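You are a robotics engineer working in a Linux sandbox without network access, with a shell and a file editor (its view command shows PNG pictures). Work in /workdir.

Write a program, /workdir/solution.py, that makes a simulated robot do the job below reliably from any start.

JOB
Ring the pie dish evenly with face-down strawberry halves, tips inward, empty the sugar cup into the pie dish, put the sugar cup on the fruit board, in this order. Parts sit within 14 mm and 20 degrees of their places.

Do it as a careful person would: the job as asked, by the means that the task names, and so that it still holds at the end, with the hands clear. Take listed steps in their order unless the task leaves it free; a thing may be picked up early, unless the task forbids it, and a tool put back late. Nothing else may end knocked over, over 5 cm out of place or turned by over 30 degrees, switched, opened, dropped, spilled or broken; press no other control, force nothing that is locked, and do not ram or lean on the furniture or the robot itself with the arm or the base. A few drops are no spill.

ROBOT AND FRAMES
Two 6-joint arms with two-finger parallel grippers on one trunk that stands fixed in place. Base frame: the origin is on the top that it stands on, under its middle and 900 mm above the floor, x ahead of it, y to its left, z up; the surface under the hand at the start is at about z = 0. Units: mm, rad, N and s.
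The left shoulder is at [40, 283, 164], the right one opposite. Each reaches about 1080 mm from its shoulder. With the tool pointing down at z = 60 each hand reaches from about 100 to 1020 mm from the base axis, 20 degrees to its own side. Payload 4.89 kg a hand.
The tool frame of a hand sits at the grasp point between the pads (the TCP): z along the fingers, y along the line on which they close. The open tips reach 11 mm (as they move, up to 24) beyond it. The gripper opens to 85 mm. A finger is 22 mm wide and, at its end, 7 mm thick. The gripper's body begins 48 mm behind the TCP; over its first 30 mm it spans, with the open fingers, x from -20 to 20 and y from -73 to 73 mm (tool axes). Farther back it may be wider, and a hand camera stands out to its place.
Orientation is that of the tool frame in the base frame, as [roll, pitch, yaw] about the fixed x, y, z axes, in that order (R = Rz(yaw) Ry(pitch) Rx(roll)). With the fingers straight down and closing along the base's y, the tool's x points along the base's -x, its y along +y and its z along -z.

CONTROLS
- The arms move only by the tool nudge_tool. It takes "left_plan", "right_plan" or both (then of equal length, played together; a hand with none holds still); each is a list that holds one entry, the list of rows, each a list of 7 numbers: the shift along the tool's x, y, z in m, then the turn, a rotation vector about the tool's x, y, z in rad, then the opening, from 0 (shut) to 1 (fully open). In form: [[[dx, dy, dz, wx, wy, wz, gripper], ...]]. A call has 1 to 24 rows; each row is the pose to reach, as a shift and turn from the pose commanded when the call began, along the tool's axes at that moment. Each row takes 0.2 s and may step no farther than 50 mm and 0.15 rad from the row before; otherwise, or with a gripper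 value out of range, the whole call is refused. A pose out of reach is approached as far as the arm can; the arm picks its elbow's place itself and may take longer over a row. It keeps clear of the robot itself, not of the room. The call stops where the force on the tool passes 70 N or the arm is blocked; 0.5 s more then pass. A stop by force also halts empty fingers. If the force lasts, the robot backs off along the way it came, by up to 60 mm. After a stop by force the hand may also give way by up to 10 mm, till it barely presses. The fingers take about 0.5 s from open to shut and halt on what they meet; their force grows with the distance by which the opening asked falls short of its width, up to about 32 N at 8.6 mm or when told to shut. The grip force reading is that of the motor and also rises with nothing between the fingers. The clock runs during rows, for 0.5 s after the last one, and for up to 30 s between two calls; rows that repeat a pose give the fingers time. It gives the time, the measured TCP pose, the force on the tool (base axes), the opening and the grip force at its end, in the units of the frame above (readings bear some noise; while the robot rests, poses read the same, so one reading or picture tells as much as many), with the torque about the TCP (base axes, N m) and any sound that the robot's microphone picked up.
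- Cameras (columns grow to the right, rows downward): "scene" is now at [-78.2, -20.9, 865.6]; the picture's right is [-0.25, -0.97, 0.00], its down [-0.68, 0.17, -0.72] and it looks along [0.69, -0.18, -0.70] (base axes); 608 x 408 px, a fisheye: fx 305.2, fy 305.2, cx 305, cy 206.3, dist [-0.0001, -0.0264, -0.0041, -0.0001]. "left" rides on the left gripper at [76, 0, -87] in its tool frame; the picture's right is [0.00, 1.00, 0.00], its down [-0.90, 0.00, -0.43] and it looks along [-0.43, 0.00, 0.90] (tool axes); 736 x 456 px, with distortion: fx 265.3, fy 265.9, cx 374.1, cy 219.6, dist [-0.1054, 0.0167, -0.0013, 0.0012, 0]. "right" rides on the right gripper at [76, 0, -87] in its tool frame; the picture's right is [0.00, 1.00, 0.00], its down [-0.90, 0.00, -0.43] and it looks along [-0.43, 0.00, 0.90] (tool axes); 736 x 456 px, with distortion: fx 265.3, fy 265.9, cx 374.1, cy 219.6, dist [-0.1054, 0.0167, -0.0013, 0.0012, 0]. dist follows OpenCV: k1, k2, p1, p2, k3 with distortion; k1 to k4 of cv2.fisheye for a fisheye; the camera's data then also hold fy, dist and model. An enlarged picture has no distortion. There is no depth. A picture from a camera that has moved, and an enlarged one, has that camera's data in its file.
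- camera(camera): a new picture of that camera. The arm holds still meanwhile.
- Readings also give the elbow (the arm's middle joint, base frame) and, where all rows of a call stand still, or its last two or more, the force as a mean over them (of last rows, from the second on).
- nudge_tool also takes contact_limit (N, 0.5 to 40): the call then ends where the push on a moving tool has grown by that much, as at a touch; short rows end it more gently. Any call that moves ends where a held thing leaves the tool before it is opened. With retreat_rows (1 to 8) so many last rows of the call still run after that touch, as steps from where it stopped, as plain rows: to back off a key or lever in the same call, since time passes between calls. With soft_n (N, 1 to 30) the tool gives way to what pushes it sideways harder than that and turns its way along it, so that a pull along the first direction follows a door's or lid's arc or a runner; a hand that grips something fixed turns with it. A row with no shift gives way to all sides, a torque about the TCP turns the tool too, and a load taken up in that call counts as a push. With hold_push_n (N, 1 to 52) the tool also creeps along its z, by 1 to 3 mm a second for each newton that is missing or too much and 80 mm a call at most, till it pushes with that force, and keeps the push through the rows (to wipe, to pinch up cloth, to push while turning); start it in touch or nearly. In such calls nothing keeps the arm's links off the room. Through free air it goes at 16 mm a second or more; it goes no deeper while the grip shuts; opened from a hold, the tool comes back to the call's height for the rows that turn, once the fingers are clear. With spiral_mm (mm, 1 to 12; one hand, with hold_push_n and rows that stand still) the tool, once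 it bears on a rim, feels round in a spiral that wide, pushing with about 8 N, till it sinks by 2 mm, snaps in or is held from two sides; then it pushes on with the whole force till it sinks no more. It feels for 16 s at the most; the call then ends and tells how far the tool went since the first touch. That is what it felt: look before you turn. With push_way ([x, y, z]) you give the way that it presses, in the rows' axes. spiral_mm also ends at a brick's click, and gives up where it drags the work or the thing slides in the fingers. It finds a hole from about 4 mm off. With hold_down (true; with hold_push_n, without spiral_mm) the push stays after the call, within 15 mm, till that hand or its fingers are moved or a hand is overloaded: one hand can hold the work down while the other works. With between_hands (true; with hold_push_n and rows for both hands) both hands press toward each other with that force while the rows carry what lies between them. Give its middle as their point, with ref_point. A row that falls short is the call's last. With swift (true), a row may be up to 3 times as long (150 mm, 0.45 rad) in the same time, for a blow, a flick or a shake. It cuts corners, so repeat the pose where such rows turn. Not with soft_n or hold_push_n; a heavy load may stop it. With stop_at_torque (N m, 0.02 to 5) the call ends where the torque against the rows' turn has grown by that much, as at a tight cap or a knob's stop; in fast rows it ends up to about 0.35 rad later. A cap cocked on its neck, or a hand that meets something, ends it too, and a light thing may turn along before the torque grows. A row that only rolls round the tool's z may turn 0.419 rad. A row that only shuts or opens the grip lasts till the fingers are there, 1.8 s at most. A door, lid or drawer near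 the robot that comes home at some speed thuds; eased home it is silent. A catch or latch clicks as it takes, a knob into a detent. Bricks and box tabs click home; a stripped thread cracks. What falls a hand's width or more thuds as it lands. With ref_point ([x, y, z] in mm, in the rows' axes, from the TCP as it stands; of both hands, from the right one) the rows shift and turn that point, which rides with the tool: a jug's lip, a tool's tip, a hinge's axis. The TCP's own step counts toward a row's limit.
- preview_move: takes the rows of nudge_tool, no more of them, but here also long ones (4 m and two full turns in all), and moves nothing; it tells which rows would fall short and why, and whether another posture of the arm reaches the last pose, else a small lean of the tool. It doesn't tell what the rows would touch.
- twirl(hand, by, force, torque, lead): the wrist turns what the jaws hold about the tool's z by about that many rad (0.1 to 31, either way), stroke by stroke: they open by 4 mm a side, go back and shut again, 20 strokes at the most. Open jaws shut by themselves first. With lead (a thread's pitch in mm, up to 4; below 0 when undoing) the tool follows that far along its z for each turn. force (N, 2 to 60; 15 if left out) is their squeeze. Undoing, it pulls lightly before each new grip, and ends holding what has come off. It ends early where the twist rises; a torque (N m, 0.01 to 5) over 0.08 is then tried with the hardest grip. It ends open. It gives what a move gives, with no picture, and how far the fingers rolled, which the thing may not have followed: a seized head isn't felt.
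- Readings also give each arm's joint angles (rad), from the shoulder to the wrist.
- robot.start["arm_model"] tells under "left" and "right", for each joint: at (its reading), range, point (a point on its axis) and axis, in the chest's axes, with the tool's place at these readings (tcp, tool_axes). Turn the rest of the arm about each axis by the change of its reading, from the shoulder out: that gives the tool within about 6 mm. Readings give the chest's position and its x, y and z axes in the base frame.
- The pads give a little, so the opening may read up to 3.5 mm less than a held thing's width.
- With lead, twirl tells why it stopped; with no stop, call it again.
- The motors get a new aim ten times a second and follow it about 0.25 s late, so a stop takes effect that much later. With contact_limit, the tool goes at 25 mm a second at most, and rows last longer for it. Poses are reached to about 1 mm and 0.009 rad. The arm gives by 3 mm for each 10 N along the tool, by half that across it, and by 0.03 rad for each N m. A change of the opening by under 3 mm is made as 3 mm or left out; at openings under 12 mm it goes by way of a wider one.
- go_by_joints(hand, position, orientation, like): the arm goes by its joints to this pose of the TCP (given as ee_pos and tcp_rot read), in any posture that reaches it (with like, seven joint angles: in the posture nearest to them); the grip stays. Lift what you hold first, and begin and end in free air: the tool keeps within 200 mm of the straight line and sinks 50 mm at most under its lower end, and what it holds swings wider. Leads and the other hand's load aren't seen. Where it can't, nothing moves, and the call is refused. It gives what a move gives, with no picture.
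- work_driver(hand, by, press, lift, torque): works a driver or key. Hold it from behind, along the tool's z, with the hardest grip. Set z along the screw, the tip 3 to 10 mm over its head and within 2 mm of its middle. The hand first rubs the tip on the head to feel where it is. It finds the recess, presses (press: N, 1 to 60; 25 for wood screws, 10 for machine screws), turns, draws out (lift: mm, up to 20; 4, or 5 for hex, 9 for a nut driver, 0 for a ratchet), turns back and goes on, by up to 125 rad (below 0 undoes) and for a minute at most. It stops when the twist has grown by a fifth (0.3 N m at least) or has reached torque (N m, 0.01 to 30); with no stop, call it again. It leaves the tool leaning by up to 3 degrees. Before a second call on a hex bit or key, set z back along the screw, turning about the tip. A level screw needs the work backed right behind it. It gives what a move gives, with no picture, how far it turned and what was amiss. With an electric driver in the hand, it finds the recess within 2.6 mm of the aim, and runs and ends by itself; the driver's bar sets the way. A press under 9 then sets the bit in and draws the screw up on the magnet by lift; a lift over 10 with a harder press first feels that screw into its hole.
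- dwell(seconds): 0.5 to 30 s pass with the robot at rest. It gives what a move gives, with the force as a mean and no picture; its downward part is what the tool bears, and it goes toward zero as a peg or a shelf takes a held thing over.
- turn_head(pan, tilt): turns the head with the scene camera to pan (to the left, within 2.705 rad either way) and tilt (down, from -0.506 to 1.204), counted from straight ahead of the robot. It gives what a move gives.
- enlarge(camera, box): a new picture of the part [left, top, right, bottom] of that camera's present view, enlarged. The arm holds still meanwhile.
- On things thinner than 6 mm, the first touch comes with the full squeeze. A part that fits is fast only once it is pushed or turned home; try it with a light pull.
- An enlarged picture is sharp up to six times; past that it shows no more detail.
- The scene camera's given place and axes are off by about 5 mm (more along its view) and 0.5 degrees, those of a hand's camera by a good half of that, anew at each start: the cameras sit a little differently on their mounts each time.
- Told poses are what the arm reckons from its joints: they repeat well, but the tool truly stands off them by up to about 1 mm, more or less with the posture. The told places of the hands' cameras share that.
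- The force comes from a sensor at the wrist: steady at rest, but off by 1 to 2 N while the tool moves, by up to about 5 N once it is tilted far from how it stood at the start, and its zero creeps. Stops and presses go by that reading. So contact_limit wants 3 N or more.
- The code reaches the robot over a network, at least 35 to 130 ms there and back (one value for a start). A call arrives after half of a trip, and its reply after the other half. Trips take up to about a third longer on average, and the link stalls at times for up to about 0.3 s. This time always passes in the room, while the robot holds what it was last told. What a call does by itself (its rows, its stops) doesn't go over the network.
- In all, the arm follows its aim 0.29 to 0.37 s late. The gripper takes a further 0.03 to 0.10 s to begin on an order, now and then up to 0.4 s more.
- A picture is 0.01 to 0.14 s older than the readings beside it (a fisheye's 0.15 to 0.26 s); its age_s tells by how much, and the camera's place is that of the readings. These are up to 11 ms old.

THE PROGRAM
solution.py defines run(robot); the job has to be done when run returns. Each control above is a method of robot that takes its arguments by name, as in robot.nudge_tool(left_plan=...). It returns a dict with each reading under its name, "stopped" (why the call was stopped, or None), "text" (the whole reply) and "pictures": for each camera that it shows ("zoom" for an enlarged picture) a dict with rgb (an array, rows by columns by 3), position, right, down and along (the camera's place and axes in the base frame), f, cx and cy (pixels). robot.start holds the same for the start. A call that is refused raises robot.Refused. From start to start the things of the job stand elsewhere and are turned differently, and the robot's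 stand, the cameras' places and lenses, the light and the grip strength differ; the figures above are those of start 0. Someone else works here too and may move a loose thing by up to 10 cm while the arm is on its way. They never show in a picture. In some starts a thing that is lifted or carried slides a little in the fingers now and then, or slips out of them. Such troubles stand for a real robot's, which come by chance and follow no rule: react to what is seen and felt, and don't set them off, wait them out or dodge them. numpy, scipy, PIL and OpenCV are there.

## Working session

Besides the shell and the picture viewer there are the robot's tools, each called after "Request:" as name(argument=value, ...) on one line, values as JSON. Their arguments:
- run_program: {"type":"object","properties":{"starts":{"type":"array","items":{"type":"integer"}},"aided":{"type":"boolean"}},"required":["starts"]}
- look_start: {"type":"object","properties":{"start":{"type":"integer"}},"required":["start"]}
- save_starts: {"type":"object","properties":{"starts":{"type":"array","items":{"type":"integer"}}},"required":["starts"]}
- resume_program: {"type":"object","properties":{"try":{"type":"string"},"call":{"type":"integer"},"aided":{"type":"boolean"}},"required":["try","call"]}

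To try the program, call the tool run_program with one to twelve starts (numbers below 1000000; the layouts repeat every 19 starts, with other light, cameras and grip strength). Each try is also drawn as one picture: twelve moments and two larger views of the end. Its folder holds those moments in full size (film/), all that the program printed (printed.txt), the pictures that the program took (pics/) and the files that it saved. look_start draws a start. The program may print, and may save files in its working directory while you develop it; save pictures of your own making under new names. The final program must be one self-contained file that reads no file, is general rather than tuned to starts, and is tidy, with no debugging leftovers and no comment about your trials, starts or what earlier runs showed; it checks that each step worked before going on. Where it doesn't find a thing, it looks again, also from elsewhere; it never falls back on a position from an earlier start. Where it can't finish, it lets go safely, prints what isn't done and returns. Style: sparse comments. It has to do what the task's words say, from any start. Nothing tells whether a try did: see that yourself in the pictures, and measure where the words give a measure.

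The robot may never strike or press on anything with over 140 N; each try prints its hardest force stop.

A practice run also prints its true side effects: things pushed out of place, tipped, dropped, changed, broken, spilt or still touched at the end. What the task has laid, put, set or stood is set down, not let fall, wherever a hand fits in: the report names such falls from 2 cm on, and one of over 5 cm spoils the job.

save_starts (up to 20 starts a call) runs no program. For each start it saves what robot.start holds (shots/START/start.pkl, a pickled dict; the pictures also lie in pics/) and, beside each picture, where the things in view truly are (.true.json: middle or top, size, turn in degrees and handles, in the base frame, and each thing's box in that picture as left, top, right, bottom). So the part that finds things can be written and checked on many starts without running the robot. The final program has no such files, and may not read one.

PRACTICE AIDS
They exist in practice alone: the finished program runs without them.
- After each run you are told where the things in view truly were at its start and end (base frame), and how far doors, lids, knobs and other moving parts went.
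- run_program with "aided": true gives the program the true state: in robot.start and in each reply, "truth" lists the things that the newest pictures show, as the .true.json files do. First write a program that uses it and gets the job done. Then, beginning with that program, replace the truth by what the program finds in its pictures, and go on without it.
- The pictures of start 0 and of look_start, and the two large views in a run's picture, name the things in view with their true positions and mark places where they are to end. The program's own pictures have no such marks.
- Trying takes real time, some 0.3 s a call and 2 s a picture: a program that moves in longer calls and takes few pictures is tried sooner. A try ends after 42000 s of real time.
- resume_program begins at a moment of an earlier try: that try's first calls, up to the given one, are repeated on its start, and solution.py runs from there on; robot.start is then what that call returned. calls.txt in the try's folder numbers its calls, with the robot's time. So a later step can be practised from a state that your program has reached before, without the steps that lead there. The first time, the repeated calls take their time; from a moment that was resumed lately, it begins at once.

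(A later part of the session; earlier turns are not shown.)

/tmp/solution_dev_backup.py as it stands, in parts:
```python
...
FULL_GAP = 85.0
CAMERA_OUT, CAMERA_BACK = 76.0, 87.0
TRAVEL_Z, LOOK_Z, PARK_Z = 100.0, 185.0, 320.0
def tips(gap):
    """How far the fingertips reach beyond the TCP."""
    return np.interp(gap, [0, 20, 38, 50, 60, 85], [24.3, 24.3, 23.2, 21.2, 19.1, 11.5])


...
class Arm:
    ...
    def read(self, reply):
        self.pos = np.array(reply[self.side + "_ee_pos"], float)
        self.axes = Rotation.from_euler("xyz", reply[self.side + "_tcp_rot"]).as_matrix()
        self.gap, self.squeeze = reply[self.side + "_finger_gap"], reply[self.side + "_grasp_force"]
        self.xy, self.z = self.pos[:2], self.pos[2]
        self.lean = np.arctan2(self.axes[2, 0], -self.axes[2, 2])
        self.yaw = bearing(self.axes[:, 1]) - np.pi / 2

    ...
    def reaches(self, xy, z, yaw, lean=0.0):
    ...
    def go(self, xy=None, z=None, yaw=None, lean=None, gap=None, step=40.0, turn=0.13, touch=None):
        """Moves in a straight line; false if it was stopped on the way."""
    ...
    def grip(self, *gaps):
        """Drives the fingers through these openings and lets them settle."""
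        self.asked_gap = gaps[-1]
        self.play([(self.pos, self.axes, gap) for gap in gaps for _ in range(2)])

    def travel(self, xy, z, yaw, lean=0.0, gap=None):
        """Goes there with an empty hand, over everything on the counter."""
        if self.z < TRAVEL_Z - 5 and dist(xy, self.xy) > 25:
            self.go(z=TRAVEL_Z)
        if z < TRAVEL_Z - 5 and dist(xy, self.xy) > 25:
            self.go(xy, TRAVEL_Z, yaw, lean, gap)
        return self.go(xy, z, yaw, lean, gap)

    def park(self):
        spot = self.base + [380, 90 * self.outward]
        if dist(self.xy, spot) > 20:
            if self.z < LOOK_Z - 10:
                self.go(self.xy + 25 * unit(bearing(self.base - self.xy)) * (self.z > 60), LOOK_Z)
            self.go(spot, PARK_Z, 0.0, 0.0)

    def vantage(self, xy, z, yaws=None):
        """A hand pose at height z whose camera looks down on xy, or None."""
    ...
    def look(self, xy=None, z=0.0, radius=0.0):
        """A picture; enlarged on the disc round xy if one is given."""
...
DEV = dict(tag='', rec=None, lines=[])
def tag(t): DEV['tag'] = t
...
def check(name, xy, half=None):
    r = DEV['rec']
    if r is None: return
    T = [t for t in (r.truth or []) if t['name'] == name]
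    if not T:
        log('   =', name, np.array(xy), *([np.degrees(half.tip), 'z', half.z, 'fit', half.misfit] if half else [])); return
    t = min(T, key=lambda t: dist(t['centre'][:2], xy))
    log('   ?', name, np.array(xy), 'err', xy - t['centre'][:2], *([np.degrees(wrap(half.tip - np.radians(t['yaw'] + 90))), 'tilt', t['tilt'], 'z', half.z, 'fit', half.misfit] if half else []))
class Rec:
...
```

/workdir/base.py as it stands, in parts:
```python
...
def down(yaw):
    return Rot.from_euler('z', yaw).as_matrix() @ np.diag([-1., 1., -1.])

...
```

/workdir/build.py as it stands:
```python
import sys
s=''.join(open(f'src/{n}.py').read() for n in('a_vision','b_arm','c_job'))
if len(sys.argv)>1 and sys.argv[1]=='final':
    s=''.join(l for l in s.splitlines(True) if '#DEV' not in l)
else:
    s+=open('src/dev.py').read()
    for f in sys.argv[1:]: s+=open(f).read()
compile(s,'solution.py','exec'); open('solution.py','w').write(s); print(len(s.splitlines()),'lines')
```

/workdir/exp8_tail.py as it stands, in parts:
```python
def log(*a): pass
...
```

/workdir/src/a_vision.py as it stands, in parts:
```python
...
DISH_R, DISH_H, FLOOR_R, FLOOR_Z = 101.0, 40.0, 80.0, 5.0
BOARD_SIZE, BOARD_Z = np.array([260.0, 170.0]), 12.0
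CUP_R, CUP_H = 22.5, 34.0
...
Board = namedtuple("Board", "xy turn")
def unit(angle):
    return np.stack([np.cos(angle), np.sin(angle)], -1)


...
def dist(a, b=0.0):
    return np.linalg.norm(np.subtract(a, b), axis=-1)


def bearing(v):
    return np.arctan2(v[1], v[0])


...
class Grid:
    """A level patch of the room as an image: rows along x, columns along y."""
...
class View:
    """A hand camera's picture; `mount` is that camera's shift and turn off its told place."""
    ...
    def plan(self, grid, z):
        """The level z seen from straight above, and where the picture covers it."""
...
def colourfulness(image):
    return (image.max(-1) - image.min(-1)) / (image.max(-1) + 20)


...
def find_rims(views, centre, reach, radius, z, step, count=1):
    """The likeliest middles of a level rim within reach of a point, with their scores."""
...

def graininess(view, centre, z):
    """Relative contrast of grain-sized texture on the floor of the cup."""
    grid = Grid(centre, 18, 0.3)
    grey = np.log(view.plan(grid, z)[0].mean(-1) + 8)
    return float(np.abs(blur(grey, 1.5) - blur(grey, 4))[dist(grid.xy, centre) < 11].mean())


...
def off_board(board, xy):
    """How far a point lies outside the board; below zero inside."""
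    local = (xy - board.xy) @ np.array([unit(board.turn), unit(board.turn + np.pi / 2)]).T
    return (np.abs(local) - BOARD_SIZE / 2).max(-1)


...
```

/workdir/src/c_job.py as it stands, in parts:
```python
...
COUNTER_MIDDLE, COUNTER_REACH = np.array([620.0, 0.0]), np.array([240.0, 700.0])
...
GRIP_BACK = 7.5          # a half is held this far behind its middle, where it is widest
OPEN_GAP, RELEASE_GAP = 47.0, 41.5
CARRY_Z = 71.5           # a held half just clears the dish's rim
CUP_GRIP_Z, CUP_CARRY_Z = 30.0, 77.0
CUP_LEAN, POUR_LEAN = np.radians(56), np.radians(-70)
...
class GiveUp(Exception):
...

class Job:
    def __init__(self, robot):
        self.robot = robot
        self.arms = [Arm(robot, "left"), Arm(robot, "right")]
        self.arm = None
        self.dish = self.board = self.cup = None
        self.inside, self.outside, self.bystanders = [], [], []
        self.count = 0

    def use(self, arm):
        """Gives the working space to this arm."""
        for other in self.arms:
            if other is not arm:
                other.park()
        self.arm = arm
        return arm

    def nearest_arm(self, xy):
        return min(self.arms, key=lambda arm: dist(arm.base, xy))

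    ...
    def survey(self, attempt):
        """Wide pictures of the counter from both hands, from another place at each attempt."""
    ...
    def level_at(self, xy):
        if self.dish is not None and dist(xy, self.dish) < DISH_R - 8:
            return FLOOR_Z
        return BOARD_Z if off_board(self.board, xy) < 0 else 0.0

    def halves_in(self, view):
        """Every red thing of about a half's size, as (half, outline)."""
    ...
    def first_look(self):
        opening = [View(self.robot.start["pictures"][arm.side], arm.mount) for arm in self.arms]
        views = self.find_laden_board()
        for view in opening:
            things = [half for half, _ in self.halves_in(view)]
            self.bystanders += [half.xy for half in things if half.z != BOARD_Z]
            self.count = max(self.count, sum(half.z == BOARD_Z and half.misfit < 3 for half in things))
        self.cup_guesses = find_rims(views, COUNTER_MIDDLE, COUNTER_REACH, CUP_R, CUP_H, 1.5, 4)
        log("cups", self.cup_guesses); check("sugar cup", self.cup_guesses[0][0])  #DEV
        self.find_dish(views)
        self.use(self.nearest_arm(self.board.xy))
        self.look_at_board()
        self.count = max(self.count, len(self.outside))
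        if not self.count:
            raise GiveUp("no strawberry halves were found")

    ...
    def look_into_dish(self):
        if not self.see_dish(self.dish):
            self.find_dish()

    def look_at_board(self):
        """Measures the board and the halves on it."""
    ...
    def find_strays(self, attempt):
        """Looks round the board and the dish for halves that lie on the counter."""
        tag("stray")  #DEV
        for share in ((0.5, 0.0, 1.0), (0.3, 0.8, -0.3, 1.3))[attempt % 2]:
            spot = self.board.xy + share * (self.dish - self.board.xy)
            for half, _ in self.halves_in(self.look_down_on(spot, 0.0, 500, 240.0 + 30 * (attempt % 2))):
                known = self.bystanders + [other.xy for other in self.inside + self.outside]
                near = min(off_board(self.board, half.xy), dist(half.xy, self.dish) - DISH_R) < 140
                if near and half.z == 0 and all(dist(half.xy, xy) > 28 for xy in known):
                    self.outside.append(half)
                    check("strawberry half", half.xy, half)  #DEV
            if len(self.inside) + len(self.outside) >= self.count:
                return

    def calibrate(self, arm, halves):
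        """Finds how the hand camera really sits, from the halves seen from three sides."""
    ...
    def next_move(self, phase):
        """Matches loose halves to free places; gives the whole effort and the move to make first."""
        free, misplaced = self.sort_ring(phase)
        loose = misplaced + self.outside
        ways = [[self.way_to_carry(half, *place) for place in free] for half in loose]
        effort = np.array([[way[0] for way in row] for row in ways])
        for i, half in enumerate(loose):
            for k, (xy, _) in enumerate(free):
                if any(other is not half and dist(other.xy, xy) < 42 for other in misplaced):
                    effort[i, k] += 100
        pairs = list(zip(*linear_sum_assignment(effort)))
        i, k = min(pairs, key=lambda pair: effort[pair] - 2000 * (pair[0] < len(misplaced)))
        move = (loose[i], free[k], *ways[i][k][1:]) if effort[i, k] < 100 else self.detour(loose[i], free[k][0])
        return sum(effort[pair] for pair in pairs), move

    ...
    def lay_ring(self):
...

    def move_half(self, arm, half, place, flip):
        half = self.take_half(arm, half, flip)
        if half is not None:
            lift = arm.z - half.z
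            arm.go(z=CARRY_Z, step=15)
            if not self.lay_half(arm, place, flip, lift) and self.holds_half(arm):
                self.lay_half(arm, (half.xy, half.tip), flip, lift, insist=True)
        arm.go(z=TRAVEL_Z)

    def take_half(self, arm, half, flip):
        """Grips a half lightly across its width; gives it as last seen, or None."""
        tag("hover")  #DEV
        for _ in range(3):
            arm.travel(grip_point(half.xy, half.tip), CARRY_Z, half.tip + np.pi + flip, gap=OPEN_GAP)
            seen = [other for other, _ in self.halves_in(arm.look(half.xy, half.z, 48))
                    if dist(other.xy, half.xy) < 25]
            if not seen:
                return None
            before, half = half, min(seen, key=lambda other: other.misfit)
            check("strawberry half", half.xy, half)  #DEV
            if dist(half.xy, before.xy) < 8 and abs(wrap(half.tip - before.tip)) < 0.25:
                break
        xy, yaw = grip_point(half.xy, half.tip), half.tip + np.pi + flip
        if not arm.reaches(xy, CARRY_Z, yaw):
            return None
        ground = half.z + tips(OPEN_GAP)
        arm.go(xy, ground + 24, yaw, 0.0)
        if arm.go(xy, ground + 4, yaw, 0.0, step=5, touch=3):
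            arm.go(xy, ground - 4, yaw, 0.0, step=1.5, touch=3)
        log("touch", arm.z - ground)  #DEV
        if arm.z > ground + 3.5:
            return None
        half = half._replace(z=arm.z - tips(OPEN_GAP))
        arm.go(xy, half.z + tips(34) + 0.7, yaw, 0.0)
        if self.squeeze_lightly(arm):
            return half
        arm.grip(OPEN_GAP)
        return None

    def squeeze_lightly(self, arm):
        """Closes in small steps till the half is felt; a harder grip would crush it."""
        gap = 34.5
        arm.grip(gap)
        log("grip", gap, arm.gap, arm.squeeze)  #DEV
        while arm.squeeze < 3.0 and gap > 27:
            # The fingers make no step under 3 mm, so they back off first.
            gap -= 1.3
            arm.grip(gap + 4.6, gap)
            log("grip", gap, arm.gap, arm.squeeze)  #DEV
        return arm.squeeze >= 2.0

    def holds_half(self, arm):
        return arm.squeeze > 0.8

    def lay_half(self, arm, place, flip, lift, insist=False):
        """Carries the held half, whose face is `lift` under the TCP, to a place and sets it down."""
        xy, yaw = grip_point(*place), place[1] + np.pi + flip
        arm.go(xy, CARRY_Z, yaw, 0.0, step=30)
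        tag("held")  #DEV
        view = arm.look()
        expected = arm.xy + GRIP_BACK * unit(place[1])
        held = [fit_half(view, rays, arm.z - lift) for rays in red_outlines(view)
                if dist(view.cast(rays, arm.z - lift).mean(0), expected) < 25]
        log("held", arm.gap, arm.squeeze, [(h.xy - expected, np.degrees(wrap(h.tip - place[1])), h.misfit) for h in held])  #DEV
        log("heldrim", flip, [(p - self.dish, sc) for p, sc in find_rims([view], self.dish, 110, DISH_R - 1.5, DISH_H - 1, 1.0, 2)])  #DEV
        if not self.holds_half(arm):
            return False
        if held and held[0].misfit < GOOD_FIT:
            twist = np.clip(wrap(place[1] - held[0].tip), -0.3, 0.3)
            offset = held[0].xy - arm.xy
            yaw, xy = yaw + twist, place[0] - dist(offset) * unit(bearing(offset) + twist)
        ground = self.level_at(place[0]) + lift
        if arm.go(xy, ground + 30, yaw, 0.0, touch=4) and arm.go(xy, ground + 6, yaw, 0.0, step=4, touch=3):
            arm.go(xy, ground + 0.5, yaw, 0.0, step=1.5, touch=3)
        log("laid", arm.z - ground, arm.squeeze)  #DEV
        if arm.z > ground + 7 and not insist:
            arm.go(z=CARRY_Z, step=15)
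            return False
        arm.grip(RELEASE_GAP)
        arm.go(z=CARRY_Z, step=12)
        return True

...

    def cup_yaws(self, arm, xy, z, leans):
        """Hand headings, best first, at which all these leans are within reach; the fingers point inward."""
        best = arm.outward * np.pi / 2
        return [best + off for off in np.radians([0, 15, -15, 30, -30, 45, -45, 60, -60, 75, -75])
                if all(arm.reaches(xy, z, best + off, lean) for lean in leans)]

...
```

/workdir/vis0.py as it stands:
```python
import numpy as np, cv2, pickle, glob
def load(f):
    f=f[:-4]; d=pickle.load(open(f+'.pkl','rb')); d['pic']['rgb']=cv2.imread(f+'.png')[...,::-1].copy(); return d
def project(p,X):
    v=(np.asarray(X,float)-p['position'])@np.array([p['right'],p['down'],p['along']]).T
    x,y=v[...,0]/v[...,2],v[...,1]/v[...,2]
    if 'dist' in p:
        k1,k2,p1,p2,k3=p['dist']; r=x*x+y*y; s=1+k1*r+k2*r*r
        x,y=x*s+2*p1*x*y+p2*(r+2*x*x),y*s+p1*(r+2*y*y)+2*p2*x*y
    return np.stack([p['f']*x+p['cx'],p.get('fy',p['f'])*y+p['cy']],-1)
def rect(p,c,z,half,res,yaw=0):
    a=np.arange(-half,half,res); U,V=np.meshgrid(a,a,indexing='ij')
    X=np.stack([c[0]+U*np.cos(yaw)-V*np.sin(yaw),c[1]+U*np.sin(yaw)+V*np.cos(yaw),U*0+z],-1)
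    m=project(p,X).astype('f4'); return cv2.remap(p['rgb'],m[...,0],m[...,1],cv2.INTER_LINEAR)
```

```bash
cd /workdir && for d in runs/008_start[2-8]; do echo $d; grep -E "heldrim|pourrim" $d/log.txt | sed -E 's/^ *[0-9.]+ c[0-9]+ //' | cut -c1-90 | head -8; done; grep -E " cup |sugar cup|stood|board 0" runs/008_start[2568]/log.txt | grep -v MOVED | sed -E 's/runs.008_//' | cut -c1-110 | awk '$2>240 || $3>240' | head -60
```

```text
runs/008_start2
p11 heldrim 0 (([-30.5  22.5] 0.355) ([ 49.5 -14.5] 0.308))
p14 heldrim 0 (([  41.5 -103.5] 0.478) ([ 2.5 38.5] 0.347))
p20 heldrim 3.1 (([ 1.5 -1.5] 0.568) ([107.5 -79.5] 0.551))
p23 heldrim 3.1 (([0.5 6.5] 0.488) ([94.5 93.5] 0.422))
p26 heldrim 0 (([44.5 80.5] 0.428) ([ -56.5 -103.5] 0.399))
p29 heldrim 3.1 (([ 3.5 -3.5] 0.587) ([ 90.5 -78.5] 0.578))
p32 heldrim 3.1 (([-0.5  2.5] 0.578) ([52.5 81.5] 0.397))
p40 pourrim (([-4.5 -9.5] 0.482) ([ 49.5 -40.5] 0.412))
runs/008_start3
p11 heldrim 0 (([-0.5 -0.5] 0.366) ([-34.5  10.5] 0.354))
p14 heldrim 3.1 (([5.5 0.5] 0.601) ([109.5  44.5] 0.49))
p17 heldrim 0 (([-105.5   54.5] 0.437) ([-28.5  77.5] 0.383))
p25 heldrim 0 (([-30.5 -18.5] 0.38) ([-31.5 -76.5] 0.324))
p28 heldrim 0 (([ 49.5 103.5] 0.485) ([ -30.5 -107.5] 0.376))
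p31 heldrim 0 (([ 53.5 -98.5] 0.451) ([-41.5 109.5] 0.413))
p34 heldrim 3.1 (([-3.5  3.5] 0.569) ([ 89.5 -72.5] 0.389))
p40 pourrim (([ -2.5 -11.5] 0.515) ([-52.5  -6.5] 0.447))
runs/008_start4
p14 heldrim 0 (([   2.5 -108.5] 0.349) ([ 25.5 -98.5] 0.303))
p17 heldrim 0 (([ 87.5 -64.5] 0.473) ([ 49.5 -74.5] 0.446))
p20 heldrim 0 (([-33.5   8.5] 0.462) ([14.5 -2.5] 0.4))
p23 heldrim 0 (([ -3.5 -10.5] 0.462) ([ 45.5 104.5] 0.382))
p26 heldrim 0 (([-88.5 -78.5] 0.525) ([-9.5 -6.5] 0.377))
p29 heldrim 0 (([-6.5 11.5] 0.449) ([ -4.5 -13.5] 0.371))
p32 heldrim 3.1 (([6.5 0.5] 0.517) ([109.5  33.5] 0.357))
p37 pourrim (([ -2.5 -10.5] 0.746) ([-21.5  11.5] 0.43))
runs/008_start5
p11 heldrim 0 (([-25.5  95.5] 0.39) ([-21.5  32.5] 0.375))
p14 heldrim 0 (([0.5 1.5] 0.377) ([ 34.5 -77.5] 0.366))
p17 heldrim 0 (([100.5 -60.5] 0.384) ([ 0.5 -1.5] 0.364))
p20 heldrim 0 (([ 34.5 108.5] 0.417) ([  -0.5 -102.5] 0.355))
p23 heldrim 0 (([-25.5  28.5] 0.322) ([-0.5 -2.5] 0.321))
p26 heldrim 3.1 (([ 2.5 -0.5] 0.696) ([105.5 -63.5] 0.48))
p29 heldrim 0 (([-83.5 -80.5] 0.344) ([106.5  41.5] 0.341))
p37 pourrim (([  0.5 -11.5] 0.679) ([-34.5 -56.5] 0.444))
runs/008_start6
p14 heldrim 0 (([10.5 35.5] 0.469) ([  -1.5 -108.5] 0.38))
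p17 heldrim 0 (([-5.5 -8.5] 0.453) ([-19.5 -32.5] 0.396))
p20 heldrim 0 (([ 86.5 -66.5] 0.499) ([-21.5  32.5] 0.453))
p23 heldrim 3.1 (([3.5 2.5] 0.495) ([86.5 73.5] 0.316))
p26 heldrim 0 (([-0.5  1.5] 0.539) ([ -95.5 -101.5] 0.351))
p32 heldrim 0 (([-8.5 -3.5] 0.531) ([-6.5 28.5] 0.373))
p35 heldrim 3.1 (([-2.5  4.5] 0.609) ([103.5 102.5] 0.353))
p40 pourrim (([ -2.5 -10.5] 0.711) ([  40.5 -109.5] 0.439))
runs/008_start7
p11 heldrim 0 (([-16.5 108.5] 0.331) ([  -7.5 -104.5] 0.277))
p14 heldrim 0 (([-3.5 -1.5] 0.392) ([-40.5  19.5] 0.364))
p17 heldrim 0 (([-33.5 109.5] 0.536) ([  76.5 -100.5] 0.476))
p20 heldrim 0 (([ 0.5 -0.5] 0.615) ([102.5  50.5] 0.409))
p24 heldrim 0 (([65.5 90.5] 0.514) ([ -29.5 -109.5] 0.481))
p27 heldrim 3.1 (([0.5 1.5] 0.577) ([95.5 22.5] 0.507))
runs/008_start8
p11 heldrim 0 (([-36.5 -12.5] 0.45) ([-10.5  14.5] 0.428))
p17 heldrim 0 (([ -39.5 -106.5] 0.467) ([-8.5  9.5] 0.402))
p20 heldrim 0 (([-28.5  18.5] 0.369) ([-103.5   56.5] 0.339))
p23 heldrim 0 (([-65.5  40.5] 0.463) ([  42.5 -102.5] 0.46))
p26 heldrim 0 (([82.5 78.5] 0.446) ([6.5 9.5] 0.42))
p29 heldrim 0 (([-0.5  2.5] 0.434) ([-26.5 -15.5] 0.303))
p32 heldrim 3.1 (([103.5  83.5] 0.638) ([1.5 3.5] 0.589))
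p38 pourrim (([-3.5 -8.5] 0.69) ([-32.5 -51.5] 0.406))
start2/log.txt:   3.5 c6 p3 board 0.838
start2/log.txt:   3.5 c6 p3    ? sugar cup [ 449. -439.] err [-180. -133.]
start2/log.txt:  23.8 c12 p5 board 0.848
start2/log.txt: 104.8 c68 p18 board 0.851
start2/log.txt: 256.7 c176 p34 board 0.861
start2/log.txt: 264.8 c179 p35 cup 0.545 0.00945
start2/log.txt: 264.8 c179 p35    ? sugar cup [ 426.7 -414.9] err [-202.3 -108.9]
start2/log.txt: 278.7 c187 p36 cup 0.384 0.0023
start2/log.txt: 278.7 c187 p36    ? sugar cup [663.7 301.6] err [ 34.7 607.6]
start2/log.txt: 280.4 c189 p37 cup 0.469 0.00193
start2/log.txt: 280.4 c189 p37    ? sugar cup [600.  301.7] err [-29.  607.7]
start2/log.txt: 289.6 c193 p38 cup 1.5 0.0862
start2/log.txt: 289.6 c193 p38    ? sugar cup [ 628.2 -312. ] err [-0.8 -6. ]
start2/log.txt: 297.5 c198 p39 cup 1.4 0.0772
start2/log.txt: 297.5 c198 p39    ? sugar cup [ 628.1 -311.5] err [-0.9 -5.5]
start2/log.txt: 320.0 c208 p41 cup 1.4 0.00529
start2/log.txt: 320.0 c208 p41    ? sugar cup [669.7 -73.1] err [-0.3 -3.1]
start2/log.txt: 323.7 c210 p42 board 0.756
start2/log.txt: 328.3 c212 p42 stood -0.2
start2/log.txt: 331.2 c215 p43 cup 1.6 0.0067
start2/log.txt: 331.2 c215 p43    ? sugar cup [658.7 256. ] err [-0.3 -5. ]
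start5/log.txt:   2.3 c6 p3 board 0.823
start5/log.txt:   2.3 c6 p3    ? sugar cup [ 615.5 -682. ] err [  64.5 -359. ]
start5/log.txt:  19.9 c12 p5 board 0.683
start5/log.txt: 235.9 c165 p31 board 0.86
start5/log.txt: 243.2 c168 p32 cup 0.581 0.0019
start5/log.txt: 243.2 c168 p32    ? sugar cup [ 620.  -698.7] err [  69.  -375.7]
start5/log.txt: 256.3 c176 p33 cup 0.5 0.00198
start5/log.txt: 256.3 c176 p33    ? sugar cup [678.  295.5] err [127.  618.5]
start5/log.txt: 258.4 c178 p34 cup 0.0904 0.0103
start5/log.txt: 258.4 c178 p34    ? sugar cup [471.9 179.8] err [-79.1 502.8]
start5/log.txt: 267.4 c182 p35 cup 1.7 0.073
start5/log.txt: 267.4 c182 p35    ? sugar cup [ 553.1 -325.4] err [ 2.1 -2.4]
start5/log.txt: 274.9 c187 p36 cup 1.6 0.0756
start5/log.txt: 274.9 c187 p36    ? sugar cup [ 555.4 -324.7] err [ 2.4 -1.7]
start5/log.txt: 296.1 c197 p38 cup 1.6 0.00456
start5/log.txt: 296.1 c197 p38    ? sugar cup [ 637.  -142.9] err [ 3.  -1.9]
start5/log.txt: 299.7 c199 p39 board 0.739
start5/log.txt: 304.1 c201 p39 stood -0.3
start5/log.txt: 306.8 c204 p40 cup 1.6 0.00566
start5/log.txt: 306.8 c204 p40    ? sugar cup [636.5 184.8] err [ 3.5 -2.2]
start6/log.txt:   3.1 c6 p3 board 0.842
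start6/log.txt:   3.1 c6 p3    ? sugar cup [ 630.5 -481. ] err [-3.5 -4. ]
start6/log.txt:  21.2 c12 p5 board 0.843
start6/log.txt: 211.9 c135 p30 board 0.841
start6/log.txt: 269.8 c176 p37 board 0.847
start6/log.txt: 276.1 c178 p38 cup 1.6 0.0912
start6/log.txt: 276.1 c178 p38    ? sugar cup [ 634.6 -478.1] err [ 0.6 -1.1]
start6/log.txt: 283.5 c183 p39 cup 1.5 0.0725
start6/log.txt: 283.5 c183 p39    ? sugar cup [ 634.5 -478.1] err [ 0.5 -1.1]
start6/log.txt: 306.0 c193 p41 cup 1.5 0.0035
start6/log.txt: 306.0 c193 p41    ? sugar cup [ 659.  -263.7] err [ 0.  -0.7]
start6/log.txt: 309.5 c195 p42 board 0.739
start6/log.txt: 313.9 c197 p42 stood 0.2
start6/log.txt: 317.2 c200 p43 cup 1.8 0.00622
start6/log.txt: 317.2 c200 p43    ? sugar cup [653.6  37. ] err [ 0.6 -1. ]
start8/log.txt:   3.7 c6 p3 board 0.809
start8/log.txt:   3.7 c6 p3    ? sugar cup [ 446.  -437.5] err [-177.  -156.5]
start8/log.txt:  24.1 c12 p5 board 0.837
start8/log.txt:  82.8 c49 p15 board 0.858
```

```bash
cd /workdir && cat > t3.py <<'EOF'
import glob,time,re,json
from vis0 import load
exec(open('src/a_vision.py').read())
tiles=[]
for d in sorted(glob.glob('runs/00[78]_start*')):
    s=d.split('start')[1]
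    T={t['name']:t for c in ('scene','left','right') for t in json.load(open(f'shots/{s}/pics/000_{c}.true.json'))['things']}
    V=[View(load(f)['pic'],np.zeros(6)) for f in sorted(glob.glob(d+'/p00[0-3]_survey.png'))]
    c=np.array(T['sugar cup']['centre'][:2]); board=Board(np.array(T['fruit board']['centre'][:2]),np.radians(T['fruit board']['yaw']))
    out=[]
    for xy,sc in find_rims(V,np.array([620.,0]),np.array([240.,700]),CUP_R,CUP_H,1.5,12):
        g=Grid(xy,50,2.0); v=min(V[::2],key=lambda v:dist(v.told_origin[:2],xy)); im,seen=v.plan(g,20)
        col=(colourfulness(im)>0.38)[dist(g.xy,xy)<50].mean()
        if off_board(board,xy)<10: continue
        out.append(f"{'*' if dist(xy,c)<14 else ''}{sc:.2f}/{col:.2f}")
    print(d[5:],' '.join(out))
    if s in '57':
        g=Grid([600,-50],[300,760],1.5); tiles.append(np.maximum(*[v.plan(g,30)[0]*v.plan(g,30)[1][...,None]*((g.xy[...,1:]>-70)==(i==0)) for i,v in enumerate(sorted(V[::2],key=lambda v:-v.told_origin[1]))]))
cv2.imwrite('/tmp/m.png',np.vstack(tiles)[::-1,::-1,::-1])
EOF
python3 t3.py
```

```text
007_start0 *0.98/0.00 0.74/0.00 0.67/0.00 0.64/0.00 0.60/0.00 0.57/0.01 0.56/0.00
007_start4 *1.17/0.00 0.73/0.16 0.71/0.00 0.70/0.00 0.63/0.00 0.61/0.18 0.59/0.14 0.57/0.11 0.56/0.00 0.56/0.00 0.55/0.07 0.54/0.00
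008_start1 1.20/0.12 *0.83/0.00 0.78/0.12 0.78/0.00 0.69/0.00 0.68/0.00 0.68/0.16 0.64/0.00 0.55/0.00
008_start2 1.11/0.21 *0.83/0.00 0.76/0.15 0.70/0.15 0.68/0.07 0.65/0.00 0.64/0.00 0.56/0.00
008_start3 1.15/0.24 *0.87/0.00 0.76/0.08 0.72/0.00 0.71/0.12 0.68/0.00 0.68/0.18 0.62/0.10 0.62/0.01
008_start4 *1.11/0.00 0.72/0.16 0.71/0.00 0.69/0.00 0.65/0.00 0.61/0.18 0.58/0.11 0.57/0.15 0.56/0.00 0.56/0.00 0.55/0.07 0.54/0.00
008_start5 0.78/0.00 0.72/0.44 *0.72/0.00 0.68/0.00 0.67/0.00 0.63/0.00 0.61/0.00 0.58/0.00 0.55/0.00
008_start6 *1.27/0.00 0.76/0.00 0.67/0.04 0.66/0.02 0.66/0.00 0.65/0.00 0.65/0.00 0.65/0.00 0.61/0.00 0.60/0.22 0.60/0.12 0.60/0.03
008_start7 0.84/0.00 0.75/0.04 0.70/0.54 *0.68/0.00 0.68/0.00 0.65/0.17 0.65/0.00 0.64/0.00
008_start8 1.05/0.22 *0.86/0.00 0.73/0.11 0.70/0.21 0.70/0.16 0.66/0.00 0.63/0.00[ WARN:0@12.197] global loadsave.cpp:1063 imwrite_ Unsupported depth image for selected encoder is fallbacked to CV_8U.
```

View /tmp/m.png

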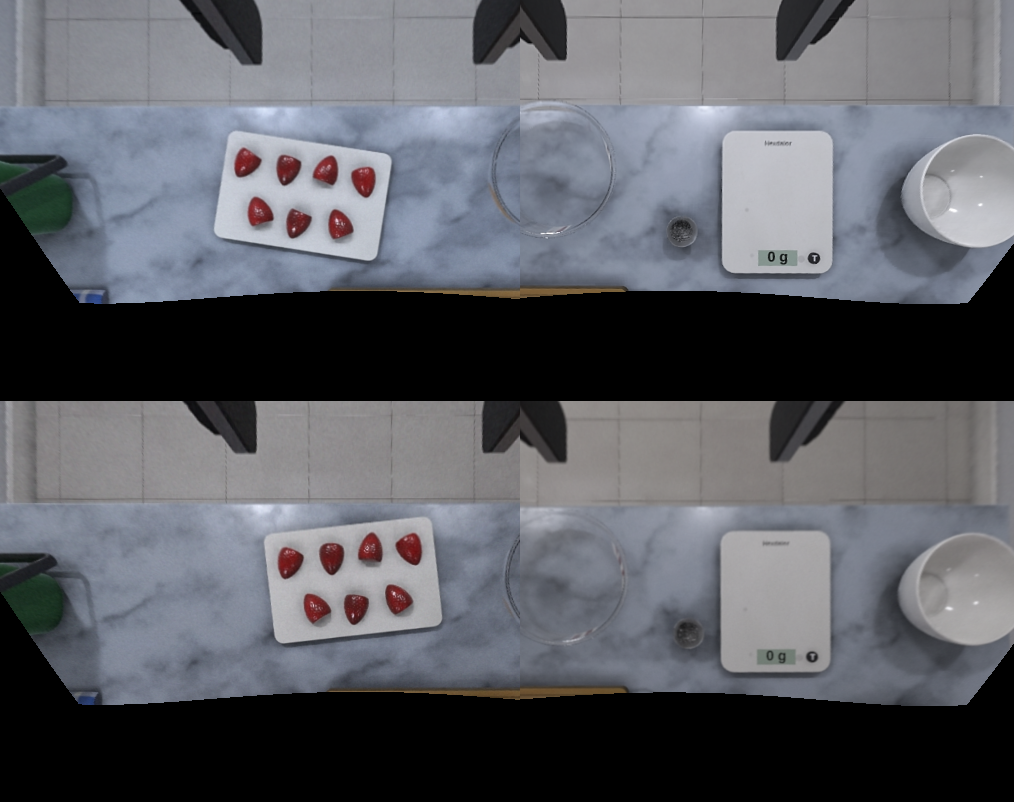

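```bash
cd /workdir && python3 - <<'EOF'
s=open('src/a_vision.py').read()
a=s.index('def graininess')
s=s[:a]+'''def steel_look(views, xy, z):
    """How much a spot looks like the inside of a steel cup: darker than its surroundings, and colourless."""
    grid = Grid(xy, 46, 2.0)
    off = dist(grid.xy, xy)
    for view in sorted(views, key=lambda view: dist(view.told_origin[:2], xy)):
        image, seen = view.plan(grid, z)
        if seen[off < CUP_R].all():
            grey = np.log(image.mean(-1) + 8)
            darker = np.median(grey[off > CUP_R + 8]) - np.median(grey[off < CUP_R - 3])
            return min(darker, 0.5) - 3 * (colourfulness(image) > 0.38).mean()
    return -1.0


'''+s[a:]
open('src/a_vision.py','w').write(s)
s=open('t3.py').read()
s=s.replace('''out.append(f"{'*' if dist(xy,c)<14 else ''}{sc:.2f}/{col:.2f}")''','''out.append((sc+steel_look(V,xy,CUP_H),'*' if dist(xy,c)<14 else '',xy))''').replace("' '.join(out))","' '.join(f'{m}{v:.2f}{xy.astype(int)}' for v,m,xy in sorted(out,key=lambda o:-o[0])[:4]))").replace("1.5,12","1.5,16")
s=s[:s.index("    if s in '57'")]
open('t3.py','w').write(s)
EOF
python3 t3.py
```

```text
007_start0 *1.48[ 630 -305] 0.82[ 509 -446] 0.73[ 605 -688] 0.61[759 663]
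007_start4 *1.50[ 627 -505] 0.78[ 558 -641] 0.74[647 440] 0.53[503 380]
008_start1 *1.33[ 723 -283] 0.82[ 608 -610] 0.81[ 567 -442] 0.69[501 561]
008_start2 *1.33[ 630 -308] 0.82[ 561 -497] 0.55[860 453] 0.50[492 519]
008_start3 *1.37[ 671 -335] 0.82[ 561 -536] 0.47[ 561 -598] 0.43[503 474]
008_start4 *1.45[ 627 -505] 0.79[ 558 -641] 0.71[648 440] 0.54[503 380]
008_start5 *1.11[ 551 -323] 0.81[ 515 -443] 0.77[ 615 -682] 0.65[767 671]
008_start6 *1.72[ 630 -481] 0.77[ 558 -593] 0.65[659 449] 0.60[809 626]
008_start7 *1.14[ 552 -313] 0.95[576 623] 0.76[ 606 -689] 0.43[ 513 -512]
008_start8 *1.36[ 621 -280] 0.49[503 512] 0.38[ 726 -560] 0.36[ 560 -566]
```

```bash
cd /workdir && cp -r src /tmp/src_v1 && python3 - <<'EOF'
s=open('src/c_job.py').read()
def rep(a,b,cnt=1):
    global s
    assert s.count(a)>=1,a
    s=s.replace(a,b,cnt)
rep('OPEN_GAP, RELEASE_GAP = 47.0, 41.5','OPEN_GAP, HOLD_GAP, RELEASE_GAP = 47.0, 31.2, 41.5')
rep('CUP_GRIP_Z, CUP_CARRY_Z = 30.0, 77.0','CUP_GRIP_Z, CUP_CARRY_Z, CUP_GAP = 30.0, 77.0, 62.0')
rep('''        self.dish = self.board = self.cup = None
        self.inside, self.outside, self.bystanders = [], [], []
        self.count = 0
''','''        self.dish = self.board = self.slipped_at = None
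        self.inside, self.outside, self.bystanders, self.cup_guesses = [], [], [], []
        self.count = 0
        self.cup_full = True
''')
rep('''        self.cup_guesses = find_rims(views, COUNTER_MIDDLE, COUNTER_REACH, CUP_R, CUP_H, 1.5, 4)
''','''        self.cup_guesses = likely_cups(views)
''')
rep('check("sugar cup", self.cup_guesses[0][0])','check("sugar cup", self.cup_guesses[0])')
rep('''class Job:''','''def likely_cups(views):
    """Places that look like the cup, the likeliest first."""
    rims = find_rims(views, COUNTER_MIDDLE, COUNTER_REACH, CUP_R, CUP_H, 1.5, 16)
    return [xy for xy, _ in sorted(rims, key=lambda rim: -rim[1] - steel_look(views, rim[0], CUP_H))[:3]]


class Job:''')
rep('''        for share in ((0.5, 0.0, 1.0), (0.3, 0.8, -0.3, 1.3))[attempt % 2]:
            spot = self.board.xy + share * (self.dish - self.board.xy)
''','''        spots = [self.board.xy + share * (self.dish - self.board.xy)
                 for share in ((0.5, 0.0, 1.0), (0.3, 0.8, -0.3, 1.3))[attempt % 2]]
        for spot in spots if self.slipped_at is None else [self.slipped_at] + spots:
''')
rep('''effort[pair] - 2000 * (pair[0] < len(misplaced)))''','''effort[pair] + dist(loose[pair[0]].xy, self.dish) / 40
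                   - 2000 * (pair[0] < len(misplaced)))''')
a=s.index('    def move_half'); b=s.index('    def take_half')
s=s[:a]+'''    def move_half(self, arm, half, place, flip):
        half = self.take_half(arm, half, flip)
        if half is not None:
            lift = arm.z - half.z
            arm.go(z=CARRY_Z, step=15)
            for spot, insist in ((place, False), ((half.xy, half.tip), True)):
                if not self.holds_half(arm) or self.lay_half(arm, spot, flip, lift, insist):
                    break
            if arm.asked_gap < RELEASE_GAP:
                log("SLIPPED", arm.pos)  #DEV
                self.slipped_at = arm.xy
        arm.go(z=TRAVEL_Z)

'''+s[b:]
a=s.index('    def squeeze_lightly'); b=s.index('    def holds_half')
s=s[:a]+'''    def squeeze_lightly(self, arm):
        """Shuts in one go to 4 or 5 mm under the half's width; a harder grip would crush it."""
        arm.grip(HOLD_GAP)
        log("grip", arm.gap, arm.squeeze)  #DEV
        if arm.squeeze < 2.0:
            arm.grip(RELEASE_GAP, arm.gap - 4.6)
            log("grip2", arm.gap, arm.squeeze)  #DEV
        return arm.squeeze >= 2.0

'''+s[b:]
rep('''        arm.go(xy, CARRY_Z, yaw, 0.0, step=30)
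''','''        arm.go(xy, CARRY_Z, yaw, 0.0, step=30)
        if not self.holds_half(arm):
            return False
''')
rep('''        log("heldrim", flip, [(p - self.dish, sc) for p, sc in find_rims([view], self.dish, 110, DISH_R - 1.5, DISH_H - 1, 1.0, 2)])  #DEV
        if not self.holds_half(arm):
            return False
''','')
rep('''        if arm.z > ground + 7 and not insist:
''','''        if not self.holds_half(arm) or (arm.z > ground + 7 and not insist):
''')
a=s.index('    def cup_yaws')
s=s[:a]+'''    def cup_yaws(self, arm, xy, z, leans=(CUP_LEAN,)):
        """Hand headings, best first, at which these leans are within reach; the fingers point inward."""
        yaws = arm.outward * np.pi / 2 + np.radians(sorted(range(-165, 181, 15), key=abs))
        return [yaw for yaw in yaws if all(arm.reaches(xy, z, yaw, lean) for lean in leans)]

    def clear_of_dish(self, xy, yaw):
        """Whether the leaning hand round a cup at xy stays off the dish's rim."""
        hand = np.array([(along, side * out) for along, out in ((-24, 40), (0, 42), (30, 58), (52, 73)) for side in (-1, 1)])
        off = dist(xy + hand @ [unit(yaw), unit(yaw + np.pi / 2)], self.dish) - DISH_R
        return np.all(off > 5) or np.all(off < -12)

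    def see_cup(self, view, near, rim_z, reach):
        """The middle of the upright cup's rim, or None; notes whether sugar is left in it."""
        (xy, score), = find_rims([view], near, reach, CUP_R, rim_z - 0.5, 0.4)
        grains = graininess(view, xy, rim_z - CUP_H + 8)
        log("cup", score, grains, steel_look([view], xy, rim_z)); check("sugar cup", xy)  #DEV
        if score < 0.85:
            return None
        self.cup_full, self.cup_guesses = grains > 0.018, [xy]
        return xy

    def cup_below(self, arm, near, rim_z, reach):
        return self.see_cup(arm.look(near, rim_z, CUP_R + reach + 8), near, rim_z, reach)

    def find_cup(self):
        """Looks down on the likely places, and over the whole counter again if it is at none."""
        for attempt in range(4):
            tag("findcup")  #DEV
            for near in self.cup_guesses:
                arm, rim_z = self.nearest_arm(near), self.level_at(near) + CUP_H
                pose = arm.vantage(near, LOOK_Z)
                if pose:
                    self.use(arm).travel(*pose)
                    xy = self.cup_below(arm, near, rim_z, 40)
                    if xy is not None:
                        return xy
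            self.cup_guesses = likely_cups(self.survey(attempt))
        raise GiveUp("the sugar cup was not found standing")

    def holds_cup(self, arm):
        return abs(arm.gap - 2 * CUP_R) < 7 and arm.squeeze > 8

    def take_cup(self):
        """Takes the cup from the side and lifts it; gives the arm that holds it."""
        for attempt in range(5):
            xy = self.find_cup()
            tag("cup")  #DEV
            arm, level = self.nearest_arm(xy), self.level_at(xy)
            yaws = sorted(self.cup_yaws(arm, xy, level + CUP_GRIP_Z), key=lambda yaw: not self.clear_of_dish(xy, yaw))
            if not yaws:
                raise GiveUp("the sugar cup is out of reach")
            yaw = yaws[attempt // 2 * 3 % len(yaws)]
            self.use(arm).travel(xy, level + TRAVEL_Z, yaw, CUP_LEAN, CUP_GAP)
            xy = self.cup_below(arm, xy, level + CUP_H, 25)
            if xy is None:
                continue
            arm.go(xy, level + CUP_GRIP_Z + 45, yaw, CUP_LEAN)
            if arm.go(xy, level + CUP_GRIP_Z, yaw, CUP_LEAN, step=4, touch=4):
                seen = self.cup_below(arm, xy, level + CUP_H, 12)
                if seen is not None and dist(seen, xy) < 7:
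                    arm.grip(0)
                    log("cupgrip", arm.gap, arm.squeeze)  #DEV
                    if self.holds_cup(arm):
                        arm.go(z=CUP_CARRY_Z, step=12)
                    if self.holds_cup(arm):
                        return arm
                    arm.grip(CUP_GAP)
            arm.go(z=TRAVEL_Z + level, step=15)
        raise GiveUp("the sugar cup could not be taken")

    def carry_cup(self, arm, xy, z, yaw, lean=CUP_LEAN, **pace):
        """Moves the held cup; false if it has slipped out, or met something."""
        moved = self.holds_cup(arm) and arm.go(xy, z, yaw, lean, **pace)
        self.cup_guesses = [arm.xy]
        return moved and self.holds_cup(arm)

    def stand_cup(self, arm, xy, yaw):
        """Carries the cup to a place, sets it down and lifts the hand off."""
        ground = CUP_GRIP_Z + self.level_at(xy)
        if self.carry_cup(arm, xy, CUP_CARRY_Z, yaw, step=25):
            tag("stand")  #DEV
            seen = self.cup_below(arm, xy, CUP_CARRY_Z - CUP_GRIP_Z + CUP_H, 14)
            xy = xy if seen is None else xy + arm.xy - seen
            if self.carry_cup(arm, xy, ground + 10, yaw, step=5, touch=4):
                self.carry_cup(arm, xy, ground - 8, yaw, step=1.5, touch=3)
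            log("stood", arm.z - ground)  #DEV
        self.let_go(arm)

    def ring_below(self, arm):
        """Whether the hand camera shows the ring where it was last seen."""
        seen = [half for half, _ in self.halves_in(arm.look())]
        matches = sum(any(dist(half.xy, other.xy) < 12 for half in seen) for other in self.inside)
        log("ring below", matches, [(min(dist(h.xy, o.xy) for o in self.inside), h.misfit) for h in seen if dist(h.xy, self.dish) < 100])  #DEV
        return matches >= 2

    def tip_cup(self, arm, xy, yaw, steepest):
        """Turns the cup over above xy and back, with the camera kept above the dish."""
        for lean, turn in ((-0.35, 0.1), (-0.79, 0.035), (-1.01, 0.035), (steepest, 0.05)):
            z = max(CUP_CARRY_Z, 68 - CAMERA_OUT * np.sin(lean) - CAMERA_BACK * np.cos(lean))
            if not self.carry_cup(arm, xy, z, yaw, lean, turn=turn):
                break
        else:
            self.robot.dwell(seconds=1.5)
        arm.go(xy, max(arm.z - 25, CUP_CARRY_Z + 10), yaw, max(arm.lean, -0.5), turn=0.1)
        arm.go(xy, CUP_CARRY_Z, yaw, CUP_LEAN, turn=0.1)

    def pour(self):
        """Empties the cup into the middle of the ring; gives the arm that still holds it, if one does."""
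        for _ in range(5):
            arm = self.take_cup()
            tag("pour")  #DEV
            home = arm.xy, arm.yaw
            for steepest in POUR_LEAN - np.radians([0, 12, 20]):
                yaws = self.cup_yaws(arm, self.dish, 110, [CUP_LEAN, 0, steepest])
                if not yaws:
                    break
                xy = self.dish + 10 * unit(yaws[0])
                if not self.carry_cup(arm, xy, CUP_CARRY_Z, yaws[0], step=25) or not self.ring_below(arm):
                    break
                self.tip_cup(arm, xy, yaws[0], steepest)
                if not self.holds_cup(arm):
                    break
                self.cup_below(arm, xy, CUP_CARRY_Z - CUP_GRIP_Z + CUP_H, 14)
                if not self.cup_full:
                    return arm
            self.stand_cup(arm, *home)
            self.find_cup()
            if not self.cup_full:
                return None
            self.lay_ring()
        raise GiveUp("the sugar would not leave the cup")

    def put_cup_away(self, arm):
        for _ in range(5):
            arm = arm or self.take_cup()
            xy = self.board.xy
            while not self.cup_yaws(arm, xy, CUP_GRIP_Z + BOARD_Z) and dist(xy, arm.xy) > 10:
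                xy = xy + 10 * unit(bearing(arm.xy - xy))
            yaws = self.cup_yaws(arm, xy, CUP_GRIP_Z + BOARD_Z) or [arm.yaw]
            self.stand_cup(arm, xy, max(yaws, key=lambda yaw: self.clear_of_dish(xy, yaw)))
            self.look_at_board()
            if dist(self.find_cup(), self.board.xy) < 9:
                return
            arm = None
        raise GiveUp("the sugar cup would not stay on the board")

    def let_go(self, arm):
        """Opens the hand, after lowering whatever it still holds till that touches down."""
        if arm.squeeze > 0.8 and arm.z > CUP_GRIP_Z + BOARD_Z + 12:
            arm.go(z=tips(arm.gap), step=3, touch=4)
        arm.grip(min(arm.gap + 17, FULL_GAP))
        arm.go(z=max(arm.z, TRAVEL_Z + BOARD_Z), step=15)

    def work(self):
        """Does the job; names each step as it begins."""
        yield "ring the pie dish with the halves"
        self.first_look()
        self.lay_ring()
        self.look_at_board()
        yield "empty the sugar cup into the dish"
        self.calibrate(self.nearest_arm(self.cup_guesses[0]), self.inside)
        self.lay_ring()
        arm = self.pour()
        yield "put the cup on the fruit board"
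        self.put_cup_away(arm)
        yield "check the ring"
        self.look_into_dish()


def run(robot):
    robot = Rec(robot)  #DEV
    job, step = Job(robot), None
    try:
        for step in job.work():
            pass
    except (GiveUp, robot.Refused) as reason:
        print(f"Not done from this step on: {step} ({reason})")
        if job.arm:
            job.let_go(job.arm)
    for arm in job.arms:
        arm.park()
'''
open('src/c_job.py','w').write(s)
EOF
python3 build.py; grep -h "strawberry half" runs/008_start[356]/log.txt | tail -0; for s in 3 5 6; do tail -7 runs/008_start$s/log.txt | awk '{printf "%s ", $NF}'; echo; done
cat > summ.py <<'EOF'
import sys,glob,re
for d in sorted(glob.glob(f'runs/{sys.argv[1]}_start*'),key=lambda d:int(d.split('start')[1])):
    L=open(d+'/log.txt').read().splitlines()
    g=[float(l.split()[-1]) for l in L if ' grip ' in l]
    print('==',d[5:],L[-1].split()[:2],'moves',sum(' move ' in l for l in L),'F',(min(g),max(g)) if g else None,open(d+'/printed.txt').read().strip()[:200])
    last=''
    for l in L:
        if re.search('SLIP|grip2|left the tool|SOUND|TILTED' if len(sys.argv)<3 else sys.argv[2],l):
            key=l.split()[3]
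            if key=='TILTED' and last==key: continue
            last=key; print('  ',l.strip()[:150])
EOF
```

```text
1031 lines
0.243 0.25 0.217 0.257 0.356 0.344 0.28 
0.192 0.257 0.251 0.296 0.26 0.342 0.397 
0.284 0.174 0.296 0.234 0.271 0.251 0.427 
```

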